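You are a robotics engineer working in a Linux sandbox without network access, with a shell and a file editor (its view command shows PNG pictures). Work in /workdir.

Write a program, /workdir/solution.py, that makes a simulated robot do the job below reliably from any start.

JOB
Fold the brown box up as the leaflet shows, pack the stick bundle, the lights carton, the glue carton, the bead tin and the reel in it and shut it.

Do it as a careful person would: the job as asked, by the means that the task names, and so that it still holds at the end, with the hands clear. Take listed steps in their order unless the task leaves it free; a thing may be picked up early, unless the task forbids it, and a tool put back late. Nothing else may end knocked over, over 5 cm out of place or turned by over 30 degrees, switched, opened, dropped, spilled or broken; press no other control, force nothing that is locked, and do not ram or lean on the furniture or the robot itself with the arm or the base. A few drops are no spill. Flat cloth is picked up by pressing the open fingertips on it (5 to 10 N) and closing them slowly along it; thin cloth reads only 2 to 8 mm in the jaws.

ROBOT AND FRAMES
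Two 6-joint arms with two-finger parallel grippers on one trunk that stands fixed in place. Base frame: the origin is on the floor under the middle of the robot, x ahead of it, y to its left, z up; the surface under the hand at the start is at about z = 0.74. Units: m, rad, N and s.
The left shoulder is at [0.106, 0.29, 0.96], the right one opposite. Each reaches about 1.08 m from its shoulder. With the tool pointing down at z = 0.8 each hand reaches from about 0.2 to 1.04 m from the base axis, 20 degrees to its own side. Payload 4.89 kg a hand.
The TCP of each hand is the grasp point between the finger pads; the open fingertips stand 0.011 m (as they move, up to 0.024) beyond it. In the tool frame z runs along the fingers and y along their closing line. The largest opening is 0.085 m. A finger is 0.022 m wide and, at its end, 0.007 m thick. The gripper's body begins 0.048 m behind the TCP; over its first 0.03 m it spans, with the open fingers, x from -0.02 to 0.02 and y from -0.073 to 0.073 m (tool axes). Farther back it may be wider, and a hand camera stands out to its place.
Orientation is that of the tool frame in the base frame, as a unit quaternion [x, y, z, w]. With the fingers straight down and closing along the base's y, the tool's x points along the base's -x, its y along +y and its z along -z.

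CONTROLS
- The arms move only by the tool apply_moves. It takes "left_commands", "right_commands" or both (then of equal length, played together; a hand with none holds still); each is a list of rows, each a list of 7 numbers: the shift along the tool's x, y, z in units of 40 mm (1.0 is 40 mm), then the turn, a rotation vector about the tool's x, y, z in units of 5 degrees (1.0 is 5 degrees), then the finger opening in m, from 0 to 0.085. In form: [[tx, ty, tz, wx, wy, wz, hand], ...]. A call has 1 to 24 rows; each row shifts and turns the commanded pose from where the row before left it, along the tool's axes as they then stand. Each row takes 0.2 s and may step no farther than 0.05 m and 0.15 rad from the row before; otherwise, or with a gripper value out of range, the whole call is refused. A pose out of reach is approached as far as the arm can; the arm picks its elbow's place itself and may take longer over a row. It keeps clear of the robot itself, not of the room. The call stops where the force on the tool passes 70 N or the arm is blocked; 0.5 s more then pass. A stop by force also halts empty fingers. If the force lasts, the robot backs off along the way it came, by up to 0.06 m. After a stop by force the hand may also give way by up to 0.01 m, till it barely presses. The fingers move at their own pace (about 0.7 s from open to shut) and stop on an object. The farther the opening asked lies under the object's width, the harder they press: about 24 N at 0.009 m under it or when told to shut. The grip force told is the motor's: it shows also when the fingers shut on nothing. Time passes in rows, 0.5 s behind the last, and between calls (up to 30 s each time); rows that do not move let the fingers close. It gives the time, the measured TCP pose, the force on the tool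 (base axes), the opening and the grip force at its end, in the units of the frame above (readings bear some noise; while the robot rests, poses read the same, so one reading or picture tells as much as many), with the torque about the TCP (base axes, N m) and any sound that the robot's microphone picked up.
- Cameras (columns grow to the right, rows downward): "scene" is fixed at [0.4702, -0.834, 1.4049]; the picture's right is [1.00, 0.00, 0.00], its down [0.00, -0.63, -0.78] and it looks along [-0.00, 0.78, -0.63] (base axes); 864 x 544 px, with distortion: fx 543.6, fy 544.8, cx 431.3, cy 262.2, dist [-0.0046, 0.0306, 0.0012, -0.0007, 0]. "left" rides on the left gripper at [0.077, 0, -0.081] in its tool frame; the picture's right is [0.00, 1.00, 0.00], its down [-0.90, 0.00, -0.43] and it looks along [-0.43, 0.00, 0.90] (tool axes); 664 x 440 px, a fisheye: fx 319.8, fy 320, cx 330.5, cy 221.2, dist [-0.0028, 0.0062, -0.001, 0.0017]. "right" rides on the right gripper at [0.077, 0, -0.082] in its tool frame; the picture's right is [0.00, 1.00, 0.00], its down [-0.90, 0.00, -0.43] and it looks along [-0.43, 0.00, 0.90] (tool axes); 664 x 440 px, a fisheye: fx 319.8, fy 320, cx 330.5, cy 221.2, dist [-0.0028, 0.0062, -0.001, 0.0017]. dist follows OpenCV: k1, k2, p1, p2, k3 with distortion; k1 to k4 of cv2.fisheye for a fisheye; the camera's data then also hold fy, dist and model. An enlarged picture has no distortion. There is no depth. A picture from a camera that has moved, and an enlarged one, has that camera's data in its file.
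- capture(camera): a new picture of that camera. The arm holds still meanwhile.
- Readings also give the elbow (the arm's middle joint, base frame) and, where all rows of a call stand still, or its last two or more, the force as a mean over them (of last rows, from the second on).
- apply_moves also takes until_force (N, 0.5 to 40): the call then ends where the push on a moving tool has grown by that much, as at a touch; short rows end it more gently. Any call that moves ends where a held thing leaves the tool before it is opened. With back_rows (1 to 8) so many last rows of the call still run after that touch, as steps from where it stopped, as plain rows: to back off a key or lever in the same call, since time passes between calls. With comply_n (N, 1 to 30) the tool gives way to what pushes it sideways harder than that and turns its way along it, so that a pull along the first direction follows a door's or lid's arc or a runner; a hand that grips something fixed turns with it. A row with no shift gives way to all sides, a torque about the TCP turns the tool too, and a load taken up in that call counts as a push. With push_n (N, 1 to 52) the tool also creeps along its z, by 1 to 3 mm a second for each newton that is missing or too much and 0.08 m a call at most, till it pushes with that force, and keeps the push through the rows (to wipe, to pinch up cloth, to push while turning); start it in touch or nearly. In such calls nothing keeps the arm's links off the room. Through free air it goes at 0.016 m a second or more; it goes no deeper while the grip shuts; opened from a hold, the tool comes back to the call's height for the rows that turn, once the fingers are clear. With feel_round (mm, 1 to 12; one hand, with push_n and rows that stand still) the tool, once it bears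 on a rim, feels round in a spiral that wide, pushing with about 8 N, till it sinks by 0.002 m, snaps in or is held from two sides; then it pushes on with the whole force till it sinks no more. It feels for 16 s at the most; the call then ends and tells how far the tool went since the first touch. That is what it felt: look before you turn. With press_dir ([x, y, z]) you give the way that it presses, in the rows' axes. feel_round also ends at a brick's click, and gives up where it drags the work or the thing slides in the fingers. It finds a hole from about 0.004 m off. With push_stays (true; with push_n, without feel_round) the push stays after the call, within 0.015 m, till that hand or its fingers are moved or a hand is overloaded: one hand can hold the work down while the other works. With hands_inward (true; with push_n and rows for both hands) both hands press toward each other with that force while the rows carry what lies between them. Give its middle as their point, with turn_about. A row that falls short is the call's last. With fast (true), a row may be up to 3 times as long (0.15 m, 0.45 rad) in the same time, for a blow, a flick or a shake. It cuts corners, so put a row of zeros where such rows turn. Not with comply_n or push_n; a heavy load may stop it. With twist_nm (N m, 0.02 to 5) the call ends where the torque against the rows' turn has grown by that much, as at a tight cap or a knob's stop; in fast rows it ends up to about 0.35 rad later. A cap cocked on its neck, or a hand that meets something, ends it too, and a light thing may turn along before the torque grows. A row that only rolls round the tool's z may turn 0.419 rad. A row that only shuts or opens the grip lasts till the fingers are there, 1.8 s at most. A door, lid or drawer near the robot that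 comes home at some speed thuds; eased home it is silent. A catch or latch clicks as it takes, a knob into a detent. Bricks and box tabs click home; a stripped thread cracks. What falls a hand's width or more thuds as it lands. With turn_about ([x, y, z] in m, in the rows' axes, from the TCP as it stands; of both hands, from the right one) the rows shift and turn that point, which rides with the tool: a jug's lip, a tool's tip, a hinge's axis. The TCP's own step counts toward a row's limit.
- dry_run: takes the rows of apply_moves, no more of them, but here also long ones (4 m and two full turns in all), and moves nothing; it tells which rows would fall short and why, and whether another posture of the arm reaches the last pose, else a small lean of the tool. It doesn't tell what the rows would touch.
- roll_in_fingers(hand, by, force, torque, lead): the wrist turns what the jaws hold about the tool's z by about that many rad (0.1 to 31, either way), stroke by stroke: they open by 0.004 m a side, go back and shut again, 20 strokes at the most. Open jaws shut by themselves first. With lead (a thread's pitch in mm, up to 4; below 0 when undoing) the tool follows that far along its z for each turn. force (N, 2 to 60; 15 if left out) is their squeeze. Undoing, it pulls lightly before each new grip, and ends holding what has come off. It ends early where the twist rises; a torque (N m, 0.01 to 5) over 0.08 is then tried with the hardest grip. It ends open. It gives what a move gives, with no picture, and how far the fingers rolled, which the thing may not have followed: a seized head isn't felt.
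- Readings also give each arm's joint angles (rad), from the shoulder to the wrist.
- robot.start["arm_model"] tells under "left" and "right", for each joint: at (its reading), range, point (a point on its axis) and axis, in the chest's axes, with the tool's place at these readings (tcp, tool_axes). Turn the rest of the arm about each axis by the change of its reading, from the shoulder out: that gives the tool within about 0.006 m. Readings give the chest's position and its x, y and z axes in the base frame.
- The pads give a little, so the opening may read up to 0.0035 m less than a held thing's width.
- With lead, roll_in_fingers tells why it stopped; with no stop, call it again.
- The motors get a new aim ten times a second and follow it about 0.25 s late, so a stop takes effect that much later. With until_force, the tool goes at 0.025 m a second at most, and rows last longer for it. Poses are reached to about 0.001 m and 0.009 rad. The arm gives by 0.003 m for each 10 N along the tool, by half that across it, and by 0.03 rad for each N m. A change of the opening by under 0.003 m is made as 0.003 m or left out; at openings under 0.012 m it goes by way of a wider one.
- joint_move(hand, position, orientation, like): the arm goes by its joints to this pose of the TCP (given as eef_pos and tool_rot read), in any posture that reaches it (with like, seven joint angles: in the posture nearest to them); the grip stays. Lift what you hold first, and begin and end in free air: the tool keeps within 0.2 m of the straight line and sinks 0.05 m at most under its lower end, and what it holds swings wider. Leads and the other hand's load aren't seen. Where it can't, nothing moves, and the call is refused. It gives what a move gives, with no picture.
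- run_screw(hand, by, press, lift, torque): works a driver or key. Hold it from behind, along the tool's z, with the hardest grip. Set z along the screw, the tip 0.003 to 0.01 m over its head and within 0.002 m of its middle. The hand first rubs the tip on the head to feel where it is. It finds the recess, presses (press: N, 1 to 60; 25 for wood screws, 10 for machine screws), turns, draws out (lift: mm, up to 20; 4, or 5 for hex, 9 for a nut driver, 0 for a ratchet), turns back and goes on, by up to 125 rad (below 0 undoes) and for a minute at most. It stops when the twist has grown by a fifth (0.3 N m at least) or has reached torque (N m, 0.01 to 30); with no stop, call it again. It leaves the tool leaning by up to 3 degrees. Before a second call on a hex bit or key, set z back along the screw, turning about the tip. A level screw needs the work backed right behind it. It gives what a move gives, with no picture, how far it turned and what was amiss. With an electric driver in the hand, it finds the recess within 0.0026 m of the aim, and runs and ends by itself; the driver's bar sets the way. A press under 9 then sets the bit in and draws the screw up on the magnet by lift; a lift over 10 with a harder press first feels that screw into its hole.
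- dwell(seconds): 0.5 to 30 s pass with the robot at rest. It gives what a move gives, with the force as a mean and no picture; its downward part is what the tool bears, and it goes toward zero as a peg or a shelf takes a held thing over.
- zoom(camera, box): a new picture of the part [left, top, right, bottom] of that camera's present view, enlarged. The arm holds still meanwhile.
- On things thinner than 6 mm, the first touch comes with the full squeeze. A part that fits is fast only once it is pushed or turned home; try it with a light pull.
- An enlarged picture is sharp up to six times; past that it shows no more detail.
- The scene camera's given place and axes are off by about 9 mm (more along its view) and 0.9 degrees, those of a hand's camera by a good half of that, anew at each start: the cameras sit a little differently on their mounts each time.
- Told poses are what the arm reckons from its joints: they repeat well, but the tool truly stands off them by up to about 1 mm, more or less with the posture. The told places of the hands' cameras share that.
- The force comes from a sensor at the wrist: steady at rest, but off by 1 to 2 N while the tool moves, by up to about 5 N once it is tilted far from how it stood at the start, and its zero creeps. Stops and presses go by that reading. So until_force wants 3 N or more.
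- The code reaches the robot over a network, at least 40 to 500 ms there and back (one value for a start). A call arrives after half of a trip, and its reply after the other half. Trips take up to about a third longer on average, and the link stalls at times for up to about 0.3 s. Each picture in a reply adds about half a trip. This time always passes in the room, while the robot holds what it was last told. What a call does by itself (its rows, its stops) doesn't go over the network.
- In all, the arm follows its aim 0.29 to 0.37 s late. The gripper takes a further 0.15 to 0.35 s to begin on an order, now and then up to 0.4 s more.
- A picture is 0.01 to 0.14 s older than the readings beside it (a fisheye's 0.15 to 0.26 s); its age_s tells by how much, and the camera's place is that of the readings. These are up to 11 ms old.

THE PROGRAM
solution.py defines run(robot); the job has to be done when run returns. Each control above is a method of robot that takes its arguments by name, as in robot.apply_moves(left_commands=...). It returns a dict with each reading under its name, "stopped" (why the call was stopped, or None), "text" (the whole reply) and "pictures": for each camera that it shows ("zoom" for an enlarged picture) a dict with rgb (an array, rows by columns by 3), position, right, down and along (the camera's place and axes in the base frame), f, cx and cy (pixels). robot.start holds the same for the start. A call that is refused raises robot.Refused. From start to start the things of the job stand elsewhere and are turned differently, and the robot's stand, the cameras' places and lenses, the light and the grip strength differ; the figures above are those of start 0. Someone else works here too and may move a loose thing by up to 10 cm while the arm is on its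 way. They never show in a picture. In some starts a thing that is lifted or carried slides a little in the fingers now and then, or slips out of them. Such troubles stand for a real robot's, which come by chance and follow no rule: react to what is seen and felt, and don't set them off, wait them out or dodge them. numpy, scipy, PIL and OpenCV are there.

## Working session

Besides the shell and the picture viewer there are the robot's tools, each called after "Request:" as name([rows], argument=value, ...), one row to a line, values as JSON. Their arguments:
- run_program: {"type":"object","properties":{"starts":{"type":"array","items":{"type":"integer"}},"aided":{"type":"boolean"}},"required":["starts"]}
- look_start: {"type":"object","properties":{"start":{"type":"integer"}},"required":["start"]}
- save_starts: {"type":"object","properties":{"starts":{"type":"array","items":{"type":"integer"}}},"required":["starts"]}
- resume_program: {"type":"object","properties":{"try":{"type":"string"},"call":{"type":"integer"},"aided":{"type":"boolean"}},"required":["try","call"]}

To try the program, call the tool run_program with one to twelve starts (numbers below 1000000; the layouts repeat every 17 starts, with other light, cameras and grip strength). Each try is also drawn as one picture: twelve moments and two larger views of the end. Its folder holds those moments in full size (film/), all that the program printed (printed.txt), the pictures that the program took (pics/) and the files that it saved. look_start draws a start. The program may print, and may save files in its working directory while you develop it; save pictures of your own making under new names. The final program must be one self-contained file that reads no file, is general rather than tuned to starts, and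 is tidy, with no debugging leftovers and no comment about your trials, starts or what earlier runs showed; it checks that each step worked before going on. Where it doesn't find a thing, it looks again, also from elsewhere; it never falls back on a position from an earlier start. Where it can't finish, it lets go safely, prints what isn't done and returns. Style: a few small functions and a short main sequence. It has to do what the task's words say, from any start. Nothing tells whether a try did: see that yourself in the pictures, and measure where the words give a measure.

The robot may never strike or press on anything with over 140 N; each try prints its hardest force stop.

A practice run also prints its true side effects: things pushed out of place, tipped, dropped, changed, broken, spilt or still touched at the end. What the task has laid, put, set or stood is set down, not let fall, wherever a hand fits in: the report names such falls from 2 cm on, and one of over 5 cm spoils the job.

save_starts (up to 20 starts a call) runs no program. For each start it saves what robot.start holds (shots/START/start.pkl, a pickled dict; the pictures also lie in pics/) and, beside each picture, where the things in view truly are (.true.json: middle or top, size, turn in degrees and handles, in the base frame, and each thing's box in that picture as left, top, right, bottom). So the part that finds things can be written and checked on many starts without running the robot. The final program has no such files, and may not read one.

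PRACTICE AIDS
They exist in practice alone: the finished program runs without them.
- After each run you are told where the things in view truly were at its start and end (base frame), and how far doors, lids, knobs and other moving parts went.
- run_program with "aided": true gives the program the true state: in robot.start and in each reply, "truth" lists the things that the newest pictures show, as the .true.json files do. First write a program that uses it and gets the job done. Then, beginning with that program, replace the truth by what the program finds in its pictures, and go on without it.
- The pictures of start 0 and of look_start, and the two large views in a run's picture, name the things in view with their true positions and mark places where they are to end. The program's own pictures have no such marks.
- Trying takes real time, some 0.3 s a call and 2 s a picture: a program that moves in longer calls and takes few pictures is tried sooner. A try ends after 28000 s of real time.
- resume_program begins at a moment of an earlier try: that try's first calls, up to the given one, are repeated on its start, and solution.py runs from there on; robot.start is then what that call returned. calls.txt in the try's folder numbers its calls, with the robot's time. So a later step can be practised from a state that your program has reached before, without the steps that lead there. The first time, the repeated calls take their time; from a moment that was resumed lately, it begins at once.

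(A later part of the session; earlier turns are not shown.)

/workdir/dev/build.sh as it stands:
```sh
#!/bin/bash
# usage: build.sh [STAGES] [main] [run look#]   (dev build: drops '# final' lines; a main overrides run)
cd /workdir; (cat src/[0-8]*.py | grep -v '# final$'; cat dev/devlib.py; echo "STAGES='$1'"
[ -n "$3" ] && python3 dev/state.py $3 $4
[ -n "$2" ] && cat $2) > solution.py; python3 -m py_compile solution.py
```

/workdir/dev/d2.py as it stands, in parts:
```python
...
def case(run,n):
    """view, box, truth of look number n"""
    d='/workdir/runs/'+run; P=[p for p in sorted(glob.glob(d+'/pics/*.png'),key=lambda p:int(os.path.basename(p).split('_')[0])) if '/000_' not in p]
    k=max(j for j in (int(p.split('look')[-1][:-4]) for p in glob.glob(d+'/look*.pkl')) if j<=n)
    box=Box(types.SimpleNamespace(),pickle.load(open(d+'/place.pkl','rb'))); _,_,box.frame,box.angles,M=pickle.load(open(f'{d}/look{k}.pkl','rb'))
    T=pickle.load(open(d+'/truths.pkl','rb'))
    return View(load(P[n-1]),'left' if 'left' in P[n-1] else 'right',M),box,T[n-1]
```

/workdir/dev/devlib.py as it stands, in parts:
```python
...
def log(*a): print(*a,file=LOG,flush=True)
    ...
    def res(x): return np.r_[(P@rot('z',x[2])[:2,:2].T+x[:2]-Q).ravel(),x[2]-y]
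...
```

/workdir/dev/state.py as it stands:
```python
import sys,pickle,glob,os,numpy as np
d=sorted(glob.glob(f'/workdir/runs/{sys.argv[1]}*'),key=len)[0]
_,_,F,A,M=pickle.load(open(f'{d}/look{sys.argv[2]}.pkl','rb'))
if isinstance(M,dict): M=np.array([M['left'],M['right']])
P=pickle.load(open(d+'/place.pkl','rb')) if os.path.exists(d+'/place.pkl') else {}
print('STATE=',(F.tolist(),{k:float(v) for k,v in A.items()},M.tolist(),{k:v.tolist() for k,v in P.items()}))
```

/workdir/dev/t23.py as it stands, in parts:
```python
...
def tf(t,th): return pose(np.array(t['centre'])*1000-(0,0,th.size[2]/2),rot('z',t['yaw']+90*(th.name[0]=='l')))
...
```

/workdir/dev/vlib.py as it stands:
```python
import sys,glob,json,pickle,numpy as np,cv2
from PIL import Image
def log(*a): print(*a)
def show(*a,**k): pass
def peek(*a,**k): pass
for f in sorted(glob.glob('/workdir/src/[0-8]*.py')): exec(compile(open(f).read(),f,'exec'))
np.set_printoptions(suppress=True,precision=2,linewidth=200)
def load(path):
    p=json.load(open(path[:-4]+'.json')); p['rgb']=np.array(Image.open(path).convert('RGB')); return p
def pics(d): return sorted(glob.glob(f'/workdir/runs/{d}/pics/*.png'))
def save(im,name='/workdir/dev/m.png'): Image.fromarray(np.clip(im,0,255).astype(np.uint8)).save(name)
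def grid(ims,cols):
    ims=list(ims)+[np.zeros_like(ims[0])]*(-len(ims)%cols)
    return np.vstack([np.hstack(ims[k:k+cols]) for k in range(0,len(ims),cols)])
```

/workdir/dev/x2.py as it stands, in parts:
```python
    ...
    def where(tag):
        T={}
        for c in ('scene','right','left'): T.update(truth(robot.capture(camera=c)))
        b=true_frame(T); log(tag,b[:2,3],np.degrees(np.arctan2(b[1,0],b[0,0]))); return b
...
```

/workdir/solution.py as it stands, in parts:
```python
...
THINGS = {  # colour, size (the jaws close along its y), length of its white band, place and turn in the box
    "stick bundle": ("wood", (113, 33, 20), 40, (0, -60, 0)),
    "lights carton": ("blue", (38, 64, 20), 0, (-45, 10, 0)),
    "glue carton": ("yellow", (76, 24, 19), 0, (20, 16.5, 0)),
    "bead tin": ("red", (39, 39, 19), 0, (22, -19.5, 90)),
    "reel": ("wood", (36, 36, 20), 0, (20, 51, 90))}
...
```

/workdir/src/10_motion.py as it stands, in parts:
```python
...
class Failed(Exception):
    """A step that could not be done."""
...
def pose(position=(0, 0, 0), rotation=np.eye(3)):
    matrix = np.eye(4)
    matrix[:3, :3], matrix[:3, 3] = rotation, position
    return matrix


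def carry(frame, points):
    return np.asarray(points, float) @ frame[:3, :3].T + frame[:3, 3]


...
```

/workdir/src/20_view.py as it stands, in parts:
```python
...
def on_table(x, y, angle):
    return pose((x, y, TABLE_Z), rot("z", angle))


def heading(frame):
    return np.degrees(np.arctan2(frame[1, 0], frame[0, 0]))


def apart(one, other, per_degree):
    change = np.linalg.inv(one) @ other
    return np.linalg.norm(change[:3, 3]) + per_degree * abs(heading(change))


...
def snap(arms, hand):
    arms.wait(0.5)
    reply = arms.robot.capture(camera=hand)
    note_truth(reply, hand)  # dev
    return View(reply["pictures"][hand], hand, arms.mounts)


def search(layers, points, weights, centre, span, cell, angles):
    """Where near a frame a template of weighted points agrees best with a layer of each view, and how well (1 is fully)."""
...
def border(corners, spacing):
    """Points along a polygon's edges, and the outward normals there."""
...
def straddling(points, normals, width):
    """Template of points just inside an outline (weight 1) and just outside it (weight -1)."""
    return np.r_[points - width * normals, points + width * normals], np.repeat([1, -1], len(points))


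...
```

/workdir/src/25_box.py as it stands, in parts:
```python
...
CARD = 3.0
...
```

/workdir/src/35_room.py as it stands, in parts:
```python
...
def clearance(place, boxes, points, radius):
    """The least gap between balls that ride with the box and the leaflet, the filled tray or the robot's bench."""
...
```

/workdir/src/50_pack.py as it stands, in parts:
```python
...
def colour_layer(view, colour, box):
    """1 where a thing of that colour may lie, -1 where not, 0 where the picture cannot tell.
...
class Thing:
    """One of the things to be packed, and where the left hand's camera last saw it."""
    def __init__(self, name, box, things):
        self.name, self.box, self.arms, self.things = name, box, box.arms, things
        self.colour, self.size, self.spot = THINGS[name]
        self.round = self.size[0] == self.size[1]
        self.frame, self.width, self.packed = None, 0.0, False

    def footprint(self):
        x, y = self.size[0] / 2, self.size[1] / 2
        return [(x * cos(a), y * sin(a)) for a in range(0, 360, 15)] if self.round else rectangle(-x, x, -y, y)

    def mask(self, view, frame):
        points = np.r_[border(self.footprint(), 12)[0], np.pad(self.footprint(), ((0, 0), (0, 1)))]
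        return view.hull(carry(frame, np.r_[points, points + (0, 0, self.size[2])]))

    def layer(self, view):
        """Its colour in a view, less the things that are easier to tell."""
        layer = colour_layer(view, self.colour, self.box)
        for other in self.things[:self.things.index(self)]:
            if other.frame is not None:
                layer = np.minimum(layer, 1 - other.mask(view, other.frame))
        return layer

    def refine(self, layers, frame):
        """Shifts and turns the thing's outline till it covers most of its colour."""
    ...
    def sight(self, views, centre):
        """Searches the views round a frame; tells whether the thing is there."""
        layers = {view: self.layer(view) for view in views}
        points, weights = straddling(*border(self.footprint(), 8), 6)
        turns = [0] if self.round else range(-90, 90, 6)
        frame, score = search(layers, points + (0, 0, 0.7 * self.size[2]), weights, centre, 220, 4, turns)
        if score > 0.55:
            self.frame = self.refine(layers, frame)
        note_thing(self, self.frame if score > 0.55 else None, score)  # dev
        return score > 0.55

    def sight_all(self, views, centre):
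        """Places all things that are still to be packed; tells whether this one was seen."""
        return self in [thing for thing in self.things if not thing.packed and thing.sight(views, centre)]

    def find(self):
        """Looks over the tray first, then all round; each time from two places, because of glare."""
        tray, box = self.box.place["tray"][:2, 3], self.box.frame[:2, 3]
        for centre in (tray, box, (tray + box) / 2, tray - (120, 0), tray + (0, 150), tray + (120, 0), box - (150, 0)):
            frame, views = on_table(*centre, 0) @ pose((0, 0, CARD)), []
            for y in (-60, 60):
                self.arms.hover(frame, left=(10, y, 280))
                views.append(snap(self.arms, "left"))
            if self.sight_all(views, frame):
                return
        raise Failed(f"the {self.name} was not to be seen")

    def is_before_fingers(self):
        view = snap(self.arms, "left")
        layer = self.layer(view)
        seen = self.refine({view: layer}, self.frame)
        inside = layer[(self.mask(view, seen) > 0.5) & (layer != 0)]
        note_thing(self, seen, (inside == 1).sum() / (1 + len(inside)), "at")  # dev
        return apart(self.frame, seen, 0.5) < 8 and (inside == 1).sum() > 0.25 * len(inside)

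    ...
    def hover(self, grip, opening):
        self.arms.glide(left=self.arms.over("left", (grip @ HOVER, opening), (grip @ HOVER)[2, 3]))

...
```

```bash
cd /workdir; cat src/60_shut.py; cat dev/x9.py; cat dev/t23.py; cat dev/devlib.py; cat dev/lg.sh
```

```text
# ---------------------------------------------------------------- shutting

def shut(box):
    """The right hand lowers the lid with one finger and backs the box with the other; the left tucks the flap in."""
    def finger(y, z, lean, opening, out=6.5, depth=0.0):
        return tips(box.frame, (0, y, z), leaned(lean), opening, (0, opening / 2 + out, -depth))

    def raised(angle, radius, *how):
        return finger(-WALL_Y - radius * cos(angle) - 1.5 * sin(angle), 1.5 + radius * sin(angle) - 1.5 * cos(angle), *how)

    def lowered(angle, radius=75.5, lean=30):
        return finger(-WALL_Y + radius * sin(angle) - 1.5 * cos(angle), 52.6 + radius * cos(angle) + 1.5 * sin(angle),
                      lean, 85, 6.5 if angle + lean < 90 else 0)

    def front(y, z, lean=8, edge=-11):
        return tips(box.frame, (0, y, z), leaned(-lean, 0, -90), 40, (edge, 0, 0))
    arms = box.arms
    make_room(box, "finish", least=-10)
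    box.park("right")
    box.look("left", 60)
    arms.travel(left=front(88.2, 75, 40, -4))
    arms.go(step=5, left=front(88.2, 47, 40, -4))
    show(arms, box.frame, "brace", ["left"])  # dev
    if box.look("right", -150) > 10:
        raise Failed("the box was moved")
    arms.travel(right=raised(15, 260, 35, 0, 12, 10))
    arms.go(step=15, right=[raised(a, 214, 35, 0, 12, 20) for a in range(20, 71, 10)]
            + [raised(80, 195, 40, 30), raised(90, 185, 40, 60)])
    trace(arms, box.frame, "upright", HANDS)  # dev
    box.angles.update(back=55, lid=50)
    arms.go(step=8, right=[lowered(*at) for at in ((8, 115, 40), (16, 95, 38), (25, 80, 35), (35, 75, 32), (45,), (56,), (64,))])
    trace(arms, box.frame, "64", HANDS)  # dev
    arms.go(step=10, left=[front(103, 62, 40, -4), front(125, 70, 25), front(125, 75)])
    arms.go(step=5, right=lowered(69))
    trace(arms, box.frame, "69", HANDS)  # dev
    arms.go(step=6, left=[front(y, z) for y, z in ((102, 75), (90, 66), (80, 62), (71, 61))])
    trace(arms, box.frame, "tucked", HANDS)  # dev
    arms.go(step=3, right=[lowered(76), lowered(80)], left=[front(72, 61), front(76, 61, 12)])
    trace(arms, box.frame, "80", HANDS)  # dev
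    arms.go(step=10, left=[front(90, 64, 12), front(90, 100), front(50, 100), front(50, 75)])
    arms.go(step=4, left=front(50, 52))
    trace(arms, box.frame, "pressed", HANDS)  # dev
    arms.go(step=10, right=[shifted(arms.aim["right"], box.frame[:3, :3] @ by) for by in ((0, -15, 30), (0, -60, 90))])
    arms.wait(10)
    arms.go(step=10, left=front(50, 100))
    box.park(*HANDS)
    arms.wait(5)
    box.angles.update(back=90, lid=90, flap=90)
    box.look("right", -240, {"lid": 90})
    trace(arms, box.frame, "end", HANDS, "right")  # dev
    if box.angles["lid"] < 84:
        box.angles.update(flap=56)
        box.look("right", -100, {"back": 55, "lid": 50})
        raise Failed("the lid did not stay shut")
# full job with each thing dropped once somewhere on its way (practice harness)
import random
_put=Thing.put; DROPPED=set()
def put(self,offset):
    if self.name in DROPPED: return _put(self,offset)
    DROPPED.add(self.name); arms=self.arms; rnd=random.Random(round(arms.reading['time_s']*10))
    self.frame=self.box.frame@pose((*self.spot[:2],CARD),rot('z',self.spot[2])); goal=self.grasp(self.frame,(0,180))@HOVER
    rows=arms._spread({'left':arms.over('left',(goal,0),goal[2,3])},40); P=np.array([r['left'][0][:3,3] for r in rows])
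    S=np.r_[0,np.cumsum(np.linalg.norm(np.diff(P,axis=0),axis=1))]; k=int(np.searchsorted(S,rnd.uniform(.1,1)*S[-1]))
    arms.carrying=False; path=[r['left'] for r in rows[:k+1]]; arms.go(step=41,left=path); 
    arms.robot.apply_moves(left_commands=[[0,0,0,0,0,0,min(.085,(self.width+8)/1000)]]*4); arms.aim['left']=(arms.aim['left'][0],self.width+8)
    arms.wait(1); t=truth(arms.robot.capture(camera='left')); LAST['n']+=1; LAST['all'].append(t); t=t.get(self.name)
    log('DROP',self.name,f"{S[k]/S[-1]:.2f}",'in box frame',t and (carry(np.linalg.inv(self.box.frame),np.array(t['centre'])*1000),t.get('tilt')))
    raise Failed('dropped (harness)')
Thing.put=put
_shut=shut
def shut(box):
    box.park('right'); T=truth(box.arms.robot.capture(camera='left')); LAST['n']+=1; LAST['all'].append(T)
    return _shut(box)
# replays the logged sightings offline: usage t23.py run-glob...
exec(open('/workdir/dev/d2.py').read())
from multiprocessing import Pool
cv2.setNumThreads(1)
def note_thing(th,F,score,tag=''): th.score=score
def tf(t,th): return pose(np.array(t['centre'])*1000-(0,0,th.size[2]/2),rot('z',t['yaw']+90*(th.name[0]=='l')))
def job(a):
    run,n,name=a; V,box,T=case(run,n); views=[V]; high=V.told[2,3]>1040
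    if high: W,_,T2=case(run,n-1); views=[W,V]; T={**T2,**T}
    things=[]; listed=[Thing(k,box,things) for k in THINGS]; things+=sorted(listed,key=lambda t:t.colour=='wood')
    ALL=pickle.load(open(f'/workdir/runs/{run}/truths.pkl','rb')); last={k:v for t in ALL[:n] for k,v in t.items()}
    k=list(THINGS).index(name); th=listed[k]
    for j,t in enumerate(listed):
        t.packed=j<k
        if t.name in last: t.frame=tf(last[t.name],t)
    mid=np.mean([carry(v.told,(0,0,0)) for v in views],0); c=on_table(mid[0]+(70 if high else 0),mid[1],0)@pose((0,0,3)); G=th.frame; th.frame=None
    if G is None: return
    ok=th.sight_all(views,c); E=np.linalg.inv(G)@th.frame if ok else None
    inr=np.abs(G[:2,3]-c[:2,3]).max()<(215 if high else 110)
    return run,n,name,'high' if high else 'near',bool(inr),round(float(th.score),2),ok and (round(E[0,3]),round(E[1,3]),0 if th.round else round((heading(E)+90)%180-90)),round(G[2,3]-740)
J=[]
for g in sys.argv[1:]:
    for d in sorted(glob.glob('/workdir/runs/'+g+'*')):
        for l in open(d+'/log.txt'):
            m=re.match(r'\s+(?:see|not seen )#(\d+) (stick bundle|lights carton|glue carton|bead tin|reel)',l)
            if m: J.append((os.path.basename(d),int(m.group(1)),m.group(2)))
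R=[r for r in Pool(6).map(job,J) if r]; pickle.dump(R,open('/workdir/dev/t23.pkl','wb'))
for name in THINGS:
    for h in ('high','near'):
        S=[r for r in R if r[2]==name and r[3]==h]; I=[r for r in S if r[4]]; O=[r for r in S if not r[4]]
        if not I: continue
        good=[r for r in I if r[6] and abs(r[6][0])<6 and abs(r[6][1])<5 and abs(r[6][2])<6]
        print(name,h,len(good),'/',len(I),np.percentile([r[5] for r in I],[0,10,50]),'| out',len(O),sorted([(r[5],r[0][4:],r[1]) for r in O if not r[6] or max(map(abs,r[6][:2]))>30])[-3:])
        print('   ',' '.join(f"{r[0][9:]}#{r[1]}:{r[5]}{r[6] or ''}z{r[7]}".replace(' ','') for r in I if r not in good)[:900])

import pickle
np.set_printoptions(suppress=True,precision=1,linewidth=200)
LOG=open('log.txt','w')
def log(*a): print(*a,file=LOG,flush=True)
def truth(r): return {t['name']:t for t in r.get('truth') or []}
PIV={'brown box left side':(81.3,0),'brown box right side':(-81.3,0),'brown box front wall':(0,86.7),'brown box back wall':(0,-86.7)}
NAMES={'left side':('side',1),'right side':('side',-1),'left front ear':('ear',1,1),'left back ear':('ear',1,-1),'right front ear':('ear',-1,1),'right back ear':('ear',-1,-1),
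 'front wall':'front','wall top':'rim','inner wall':'inner','back wall':'back','lid':'lid','lid flap':'flap','left lid wing':('wing',1),'right lid wing':('wing',-1)}
nm=lambda st: st if isinstance(st,str) else st[0][0]+''.join('+' if k>0 else '-' for k in st[1:])
LAST={'n':0,'all':[]}
def true_frame(T):
    b=T['brown box']; P=[(0,0)]; Q=[b['centre'][:2]]; c=cos(b['tilt'])
    for k,p in PIV.items():
        if k in T: P.append(p); Q.append(T[k]['pivot'][:2])
    P=np.array(P,float); P[:,1]=(P[:,1]+86.7)*c-86.7; Q=np.array(Q)*1000; y=(b['yaw']%360)-180
    def res(x): return np.r_[(P@rot('z',x[2])[:2,:2].T+x[:2]-Q).ravel(),x[2]-y]
    return on_table(*least_squares(res,[*Q[0],y]).x)
def note_truth(r,hand):
    LAST['T']=truth(r); LAST['n']+=1; LAST['hand']=hand; LAST['all'].append(LAST['T'])
    pickle.dump(LAST['all'],open('truths.pkl','wb'))
def note_look(box,F,A,n):
    T=LAST['T']; s=f"  look#{LAST['n']}{LAST['hand'][0]} n={n} {F[0,3]:.0f},{F[1,3]:.0f},{heading(F):.1f}"
    pickle.dump((box.frame,box.angles,F,A,box.arms.mounts),open(f"look{LAST['n']}.pkl",'wb'))
    if 'brown box' in T:
        E=np.linalg.inv(true_frame(T))@F; s+=f" err {E[0,3]:.1f},{E[1,3]:.1f},{heading(E):.1f}"
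        tr={NAMES[k[10:]]:v['now'] for k,v in T.items() if 'now' in v and k[10:] in NAMES}; tr['base']=T['brown box']['tilt']
        if 'back' in tr: tr['back']-=tr['base']
        s+=' '+' '.join(f"{nm(k)}:{A[k]:.0f}/{v:.0f}" for k,v in tr.items() if abs(A[k]-v)>3 or abs(A[k]-box.angles[k])>6)
    else: s+=' '+' '.join(f"{nm(k)}:{v:.0f}" for k,v in A.items() if abs(v-box.angles[k])>6)
    log(s)
def show(A,B,tag,hands=HANDS,quiet=False):
    r=A.reading; s=f"  {tag}"
    for h in hands:
        m=np.linalg.inv(B)@A.tcp(h); w=A.opening(h)
        s+=f" | {h[0]} tip={np.round((m[:3,3]+m[:3,2]*tip_length(w)),1)} F={np.round(B[:3,:3].T@A.force(h),1)} w={w:.1f}"
    snd=[l[:100] for l in r['text'].split('\n') if l.startswith('heard')]
    if snd or not quiet: log(s,snd or '')

TRACE=[False]
def trace(A,B,tag,hands=('left',),cam='left'):
    if not TRACE[0]: return
    T=truth(A.robot.capture(camera=cam)); D={NAMES[k[10:]]:v['now'] for k,v in T.items() if 'now' in v and k[10:] in NAMES}
    show(A,B,' '.join(f"{nm(k)}:{D[k]:.0f}" for k in (D if TRACE[0] is True else TRACE[0]) if k in D)+' | '+tag,hands)
def restore(robot,state):
    arms=Arms(robot); F,A,M,place=state; box=Box(arms,{k:np.array(v) for k,v in place.items()}); box.frame=np.array(F); box.angles=A; arms.mounts[:]=M
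    if A['back']>10: arms.travel_height=970
    for h in HANDS:
        if arms.opening(h)<2: arms.aim[h]=(arms.aim[h][0],0.0)
    return arms,box,box.place

def note_thing(th,F,score,tag='see'):
    t=LAST['T'].get(th.name); first=th is min([x for x in th.things if not x.packed],key=lambda x:list(THINGS).index(x.name))
    if F is None:
        if first: log(f"  not seen #{LAST['n']} {th.name} {score:.2f}",t and (np.array(t['centre'])*1000,t.get('tilt')))
        return
    s=f"  {tag}#{LAST['n']} {th.name} {score:.2f} {F[0,3]:.0f},{F[1,3]:.0f},{heading(F):.0f}"; e=[0]
    if t:
        e=carry(np.linalg.inv(F@pose((0,0,th.size[2]/2))),np.array(t['centre'])*1000); s+=f" err {-e[0]:.1f},{-e[1]:.1f},{-e[2]:.1f} yaw {(heading(F)-t['yaw']+45)%90-45:.0f} tilt {t.get('tilt')}"
    if first or np.abs(e).max()>7: log(s if first else s.replace('see#','other#'))

CALLS=[0]
class Counting:
    def __init__(s,r): s.r=r; s.start=r.start; s.Refused=r.Refused
    def __getattr__(s,n):
        def f(*a,**k): CALLS[0]+=1; return getattr(s.r,n)(*a,**k)
        return f
def report(arms):
    log('t',arms.reading['time_s'])
#!/bin/bash
# usage: lg.sh run  -- condensed logs
for d in /workdir/runs/$1*; do echo "## $(basename $d)"; python3 - $d/log.txt <<'PY'
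import sys,re
L=open(sys.argv[1]).read().split('\n'); worst=[0,0,0]; step=''
for l in L:
    if l.startswith('=='): step=re.sub(r' [\d.]+ call ',' c',l[3:]); continue
    m=re.search(r'look#\d+. n=(\d+) .* err (\S+),(\S+),(\S+)',l)
    bad=any(k in l for k in ('DROP','FAILED','END','REACH','room','not seen','nudge','other#')) or l.startswith('t ') or ('STOP' in l and 'as much as' not in l and not ('front' in step and 'left the tool' in l))
    if m and 'measuring' not in step:
        e=[abs(float(x)) for x in m.groups()[1:]]; worst=[max(a,b) for a,b in zip(worst,e)]
        bad|= e[0]>3 or e[1]>3 or e[2]>1.2 or int(m.group(1))<60 or any(abs(int(a)-int(b))>7 for a,b in re.findall(r':(-?\d+)/(-?\d+)',l))
    m=re.search(r'(?:see|at|held)#.* err (\S+),(\S+),(\S+)',l)
    if m: bad|= max(abs(float(x)) for x in m.groups())>5
    m=re.search(r'^final .*\[(.*)\] (\S+)',l)
    if m: bad|= max(abs(float(x)) for x in m.group(1).split())>3.5
    if bad: print(f'[{step}]' if step else '',l.strip()[:150])
print('worst',worst)
PY
done
```

```bash
cd /workdir; cp src/50_pack.py dev/50_pack_v2.py; cat dev/d2.py | head -30
python3 - <<'E'
import re
p='src/50_pack.py'; s=open(p).read()
s=s.replace('''        """Its colour in a view, less the things that are easier to tell."""
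        layer = colour_layer(view, self.colour, self.box)
        for other in self.things[:self.things.index(self)]:
            if other.frame is not None:
                layer = np.minimum(layer, 1 - other.mask(view, other.frame))
''','''        """Its colour in a view, less the other things."""
        layer = colour_layer(view, self.colour, self.box)
        for other in self.things:
            if other is not self and other.frame is not None:
                layer = np.minimum(layer, 1 - 2 * other.mask(view, other.frame))
''')
open(p,'w').write(s)
E
time python3 dev/t23.py 062 056 052
```

```text
exec(open('/workdir/dev/vlib.py').read())
import os,types,re
def case(run,n):
    """view, box, truth of look number n"""
    d='/workdir/runs/'+run; P=[p for p in sorted(glob.glob(d+'/pics/*.png'),key=lambda p:int(os.path.basename(p).split('_')[0])) if '/000_' not in p]
    k=max(j for j in (int(p.split('look')[-1][:-4]) for p in glob.glob(d+'/look*.pkl')) if j<=n)
    box=Box(types.SimpleNamespace(),pickle.load(open(d+'/place.pkl','rb'))); _,_,box.frame,box.angles,M=pickle.load(open(f'{d}/look{k}.pkl','rb'))
    T=pickle.load(open(d+'/truths.pkl','rb'))
    return View(load(P[n-1]),'left' if 'left' in P[n-1] else 'right',M),box,T[n-1]
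stick bundle high 29 / 47 [0.4  0.46 0.72] | out 34 [(0.48, 'start210', 67), (0.48, 'start210', 83), (0.49, 'start210', 78)]
    206#56:0.45z9 206#61:0.44z9 206#66:0.46z9 206#71:0.4z9 209#68:0.45z3 209#70:0.42z3 211#82:0.49z26 211#87:0.49z26 211#92:0.48z26 211#97:0.5z26 119#50:0.53z9 119#56:0.5z9 119#60:0.46z9 119#65:0.55z9 119#71:0.51z9 119#79:0.55z9 119#85:0.51z9 119#89:0.5z9
stick bundle near 27 / 27 [0.67 0.73 0.94] | out 40 [(0.49, 'start206', 62), (0.5, 'start206', 72), (0.52, 'start206', 67)]
    
lights carton high 16 / 16 [0.69 0.7  0.8 ] | out 0 []
    
lights carton near 13 / 16 [0.46 0.51 0.69] | out 0 []
    113#60:0.51z4 115#55:0.46z4 117#53:0.51z4
glue carton high 15 / 15 [0.8  0.82 0.88] | out 0 []
    
glue carton near 15 / 15 [0.56 0.73 0.9 ] | out 0 []
    
bead tin high 15 / 15 [0.65 0.71 0.77] | out 0 []
    
bead tin near 15 / 15 [0.58 0.63 0.73] | out 0 []
    
reel high 15 / 15 [0.63 0.91 0.95] | out 0 []
    
reel near 15 / 15 [0.91 0.91 0.97] | out 0 []
    
real	1m29.904s
user	2m35.859s
sys	0m12.654s
```

```bash
cd /workdir; cat dev/t22.py; ls runs | grep -E '^(062|056)'
```

```text
exec(open('/workdir/dev/d2.py').read())
ims=[]
for run,n in [('062_start204',51),('062_start205',53),('062_start206',54),('062_start207',50),('062_start208',46),('062_start209',49),('062_start209',67),('062_start210',65),('062_start211',80),('056_start119',49),('056_start119',53),('056_start119',75)]:
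    V,box,T=case(run,n); t=T.get('stick bundle')
    if not t: print(run,n,'none'); continue
    F=pose(np.array(t['centre'])*1000+(0,0,10),rot('z',t['yaw'])); L=colour_layer(V,'wood',box)
    rgb=np.dstack([V.plan(V.rgb[...,c],F,100,1) for c in range(3)]); l=V.plan(L,F,100,1); w=V.plan(V.warmth,F,100,1)
    ims.append(np.vstack([rgb,np.dstack([127+127*l]*3),np.dstack([w*300]*3)]))
save(grid(ims,6))
056_start107
056_start113
056_start114
056_start115
056_start116
056_start117
056_start118
056_start119
062_start204
062_start205
062_start206
062_start207
062_start208
062_start209
062_start210
062_start211
```

```bash
cd /workdir; cat > dev/t24.py <<'E'
# score variants for the bundle: best candidate's error and score
exec(open('/workdir/dev/t23.py').read().split('def job')[0])
def templates(th):
    P,W=straddling(*border(th.footprint(),8),6)
    out={'old':(P,W)}
    out['in2']=(P,np.where(W>0,1.35,-0.65))
    x,y=np.meshgrid(np.arange(-48,49,8),(-10,0,10)); I=np.c_[x.ravel(),y.ravel(),0*x.ravel()]
    out['fill']=(np.r_[P,I],np.r_[W,np.ones(len(I))])
    return out
def job(a):
    run,n,name=a; V,box,T=case(run,n); views=[V]; high=V.told[2,3]>1040
    if high: W,_,T2=case(run,n-1); views=[W,V]; T={**T2,**T}
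    things=[]; listed=[Thing(k,box,things) for k in THINGS]; things+=sorted(listed,key=lambda t:t.colour=='wood')
    ALL=pickle.load(open(f'/workdir/runs/{run}/truths.pkl','rb')); last={k:v for t in ALL[:n] for k,v in t.items()}
    k=list(THINGS).index(name); th=listed[k]
    for j,t in enumerate(listed):
        if t.name in last: t.frame=tf(last[t.name],t)
    mid=np.mean([carry(v.told,(0,0,0)) for v in views],0); c=on_table(mid[0]+(70 if high else 0),mid[1],0)@pose((0,0,3)); G=th.frame
    if G is None: return
    layers={v:th.layer(v) for v in views}; res={}
    for key,(P,W) in templates(th).items():
        F,s=search(layers,P+(0,0,14),W,c,220,4,range(-90,90,6)); res[key]=(round(float(s),2),round(np.linalg.norm((F-G)[:2,3])))
    return run[4:],n,high,bool(np.abs(G[:2,3]-c[:2,3]).max()<(215 if high else 110)),res
J=[]
for g in sys.argv[1:]:
    for d in sorted(glob.glob('/workdir/runs/'+g+'*')):
        for l in open(d+'/log.txt'):
            m=re.match(r'\s+(?:see|not seen )#(\d+) (stick bundle)',l)
            if m: J.append((os.path.basename(d),int(m.group(1)),m.group(2)))
R=[r for r in Pool(6).map(job,J) if r]
for key in R[0][4]:
    for high in (True,False):
        I=[r for r in R if r[2]==high and r[3]]; 
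        hit=sorted(r[4][key][0] for r in I if r[4][key][1]<25); false=sorted(r[4][key][0] for r in R if r[2]==high and r[4][key][1]>=25)
        print(key,high,len(hit),'/',len(I),'hits',hit[:14],'false',false[-6:],'missed',[(r[0][5:],r[1]) for r in I if r[4][key][1]>=25])
E
time python3 dev/t24.py 062 056
```

```text
old True 37 / 39 hits [0.4, 0.44, 0.45, 0.46, 0.46, 0.48, 0.49, 0.49, 0.5, 0.5, 0.5, 0.51, 0.51, 0.53] false [0.45, 0.46, 0.47, 0.48, 0.48, 0.49] missed [('209', 68), ('209', 70)]
old False 18 / 18 hits [0.67, 0.71, 0.72, 0.73, 0.87, 0.88, 0.88, 0.93, 0.94, 0.94, 0.94, 0.94, 0.95, 0.95] false [0.31, 0.31, 0.32, 0.32, 0.33, 0.34] missed []
in2 True 37 / 39 hits [0.27, 0.33, 0.34, 0.35, 0.37, 0.4, 0.42, 0.42, 0.42, 0.46, 0.47, 0.47, 0.47, 0.49] false [0.36, 0.37, 0.39, 0.39, 0.41, 0.41] missed [('209', 68), ('209', 70)]
in2 False 18 / 18 hits [0.68, 0.73, 0.81, 0.82, 0.91, 0.91, 0.92, 0.95, 0.95, 0.95, 0.96, 0.96, 0.97, 0.97] false [0.2, 0.2, 0.21, 0.21, 0.21, 0.22] missed []
fill True 37 / 39 hits [0.26, 0.28, 0.3, 0.3, 0.32, 0.32, 0.35, 0.37, 0.39, 0.4, 0.4, 0.43, 0.44, 0.47] false [0.35, 0.36, 0.36, 0.4, 0.41, 0.42] missed [('209', 68), ('209', 70)]
fill False 18 / 18 hits [0.58, 0.63, 0.81, 0.81, 0.91, 0.92, 0.92, 0.94, 0.95, 0.96, 0.96, 0.96, 0.97, 0.97] false [0.2, 0.21, 0.21, 0.22, 0.23, 0.23] missed []
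real	0m18.058s
user	0m31.795s
sys	0m2.639s
```

```bash
cd /workdir; for d in runs/062_*; do echo "# $d"; sed -n '/DROP/,$p' $d/log.txt | grep -E 'DROP|FAILED|at#|held#|grip|nudge| set ' | cut -c1-150 | head -9; done
```

```text
# runs/062_start204
DROP stick bundle 0.93 in box frame (array([ -1.3, -27.9,  13. ]), 0)
FAILED dropped (harness)
  at#55 stick bundle 0.54 468,301,-96 err -411.2,-112.1,-0.0 yaw 8 tilt 0
  grip | l tip=[-0.  -0.6  4.9] F=[-1.1 -0.1 -0.3] w=0.0 
FAILED the stick bundle is not between the fingers
  at#60 stick bundle 0.59 468,306,-96 err -416.9,-110.9,-0.0 yaw 8 tilt 0
  grip | l tip=[0.2 0.5 4.1] F=[-0.4 -0.2 -0.4] w=0.0 
FAILED the stick bundle is not between the fingers
  at#65 stick bundle 0.53 468,301,-96 err -411.1,-113.3,-0.0 yaw 8 tilt 0
# runs/062_start205
DROP stick bundle 0.70 in box frame (array([-81.1,  29.6,  62. ]), 0)
FAILED dropped (harness)
  at#58 stick bundle 0.69 457,317,-152 err -169.6,-329.1,-49.0 yaw -33 tilt 0
FAILED the stick bundle was no longer where it had been seen
  at#64 stick bundle 0.69 457,318,-153 err -167.6,-330.6,-49.0 yaw -34 tilt 0
FAILED the stick bundle was no longer where it had been seen
  at#72 stick bundle 0.68 457,318,-153 err -164.2,-332.3,-49.0 yaw -34 tilt 0
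FAILED the stick bundle was no longer where it had been seen
  at#78 stick bundle 0.69 457,317,-152 err -168.6,-329.5,-49.0 yaw -33 tilt 0
# runs/062_start206
DROP stick bundle 0.25 in box frame (array([-156.9,  250.9,   19. ]), 10)
FAILED dropped (harness)
  at#58 stick bundle 0.37 626,143,73 err 92.6,-150.9,-6.0 yaw 26 tilt 10
  grip | l tip=[-0.2 -0.   4.7] F=[-1.2  0.8 -0.1] w=0.0 
FAILED the stick bundle is not between the fingers
  at#63 stick bundle 0.37 626,143,73 err 92.6,-150.1,-6.0 yaw 26 tilt 10
  grip | l tip=[-0.2  0.1  4.7] F=[-1.3  1.2 -0.4] w=0.0 
FAILED the stick bundle is not between the fingers
  at#68 stick bundle 0.37 626,144,73 err 92.2,-151.0,-6.0 yaw 26 tilt 10
# runs/062_start207
DROP stick bundle 0.71 in box frame (array([ 27. , 107.7,  10. ]), 0)
FAILED dropped (harness)
  at#54 stick bundle 0.39 525,235,59 err 306.8,48.1,3.0 yaw 26 tilt 0
FAILED the stick bundle was no longer where it had been seen
  at#59 stick bundle 0.39 526,238,59 err 309.4,49.5,3.0 yaw 26 tilt 0
FAILED the stick bundle was no longer where it had been seen
  at#64 stick bundle 0.39 525,235,59 err 306.9,46.7,3.0 yaw 26 tilt 0
FAILED the stick bundle was no longer where it had been seen
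  at#69 stick bundle 0.39 525,235,60 err 307.2,46.0,3.0 yaw 27 tilt 0
# runs/062_start208
DROP stick bundle 0.81 in box frame (array([37.9, 34.2, 40. ]), 30)
FAILED dropped (harness)
  at#50 stick bundle 0.40 587,190,13 err 190.8,244.8,-27.0 yaw -18 tilt 30
  grip | l tip=[0.  0.3 4.4] F=[ 0.1 -0.  -0.3] w=0.0 
FAILED the stick bundle is not between the fingers
  at#55 stick bundle 0.40 587,190,13 err 189.1,246.2,-27.0 yaw -18 tilt 30
  grip | l tip=[-0.2 -0.   3.8] F=[0.  0.  0.1] w=0.0 
FAILED the stick bundle is not between the fingers
  at#60 stick bundle 0.40 587,190,14 err 191.6,243.7,-27.0 yaw -17 tilt 30
# runs/062_start209
DROP stick bundle 0.70 in box frame (array([ 8.2, 50.4, 13. ]), 0)
FAILED dropped (harness)
  at#53 stick bundle 0.53 397,217,38 err 174.9,415.4,-0.0 yaw 23 tilt 0
  grip | l tip=[ 0.1 -0.6  4. ] F=[-0.2 -1.   0.7] w=0.0 
FAILED the stick bundle is not between the fingers
  at#58 stick bundle 0.53 397,217,38 err 173.5,415.7,-0.0 yaw 23 tilt 0
  grip | l tip=[0.4 0.2 4.9] F=[ 0.1 -0.8  0.6] w=0.0 
FAILED the stick bundle is not between the fingers
  at#63 stick bundle 0.59 385,228,61 err 326.9,330.3,-0.0 yaw -44 tilt 0
# runs/062_start210
DROP stick bundle 0.75 in box frame (array([-16.2,   0.4,  13. ]), 0)
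FAILED dropped (harness)
  at#70 stick bundle 0.54 389,190,25 err 75.5,389.9,-0.0 yaw 25 tilt 0
  grip | l tip=[0.2 0.9 4.3] F=[-0.2 -0.   0.3] w=0.0 
FAILED the stick bundle is not between the fingers
  at#75 stick bundle 0.54 389,190,25 err 75.6,389.8,-0.0 yaw 25 tilt 0
  grip | l tip=[-0.1 -0.5  4.2] F=[-0.1  0.5 -0.1] w=0.0 
FAILED the stick bundle is not between the fingers
  at#80 stick bundle 0.56 390,190,26 err 78.6,389.4,-0.0 yaw 26 tilt 0
# runs/062_start211
DROP stick bundle 0.38 in box frame (array([132.7,  52.8,  36. ]), 29)
FAILED dropped (harness)
  at#84 stick bundle 0.69 459,387,19 err 64.5,292.5,-23.0 yaw 2 tilt 29
  grip | l tip=[0.  0.  3.8] F=[-0.8  0.8 -0.6] w=0.0 
FAILED the stick bundle is not between the fingers
  at#89 stick bundle 0.62 431,358,-52 err -248.8,119.2,-23.0 yaw 21 tilt 29
FAILED the stick bundle was no longer where it had been seen
  at#94 stick bundle 0.77 459,387,19 err 65.4,292.7,-23.0 yaw 2 tilt 29
  grip | l tip=[-0.1  0.3  4. ] F=[-1.6  0.4  0. ] w=0.0 
```

```bash
cd /workdir; python3 - <<'E'
p='src/50_pack.py'; s=open(p).read()
def rep(a,b):
    global s
    assert s.count(a)==1,a
    s=s.replace(a,b)
rep('''self.frame, self.width, self.packed = None, 0.0, False''','''self.frame, self.guess, self.width, self.packed = None, None, 0.0, False''')
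rep('''        if score > 0.55:
            self.frame = self.refine(layers, frame)
''','''        self.guess = frame[:2, 3] if score > 0.38 else None
        if score > 0.55:
            self.frame = self.refine(layers, frame)
''')
a=s.index('    def find(self):'); b=s.index('    def is_before_fingers')
s=s[:a]+'''    def look_round(self, centre, height, aside):
        """Looks at a spot from two places, because of glare; tells whether the thing was seen."""
        frame, views = on_table(*centre, 0) @ pose((0, 0, CARD)), []
        if clearance(self.box.place, frame, [(0, 0, height + 60)], 100) < 0 and height < 280:
            return False
        for y in (-aside, aside):
            self.arms.hover(frame, left=(10, y, height))
            views.append(snap(self.arms, "left"))
        return self.sight_all(views, frame)

    def find(self):
        """Looks over the tray first, then all round, and more closely where the thing may be."""
        tray, box = self.box.place["tray"][:2, 3], self.box.frame[:2, 3]
        for centre in (tray, box, (tray + box) / 2, tray - (120, 0), tray + (0, 150), tray + (120, 0), box - (150, 0)):
            if self.look_round(centre, 280, 60) or self.guess is not None and self.look_round(self.guess, 190, 25):
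                return
        raise Failed(f"the {self.name} was not to be seen")

'''+s[b:]
rep('''        return apart(self.frame, seen, 0.5) < 8 and (inside == 1).sum() > 0.25 * len(inside)''',
'''        change = np.linalg.inv(self.frame) @ seen
        shift = np.hypot(change[0, 3] * min(1, 40 / self.size[0]), change[1, 3])
        return shift + 0.5 * abs(heading(change)) < 8 and (inside == 1).sum() > 0.25 * len(inside)''')
open(p,'w').write(s)
E
dev/build.sh "" dev/x9.py; echo ok
```

```text
ok
```

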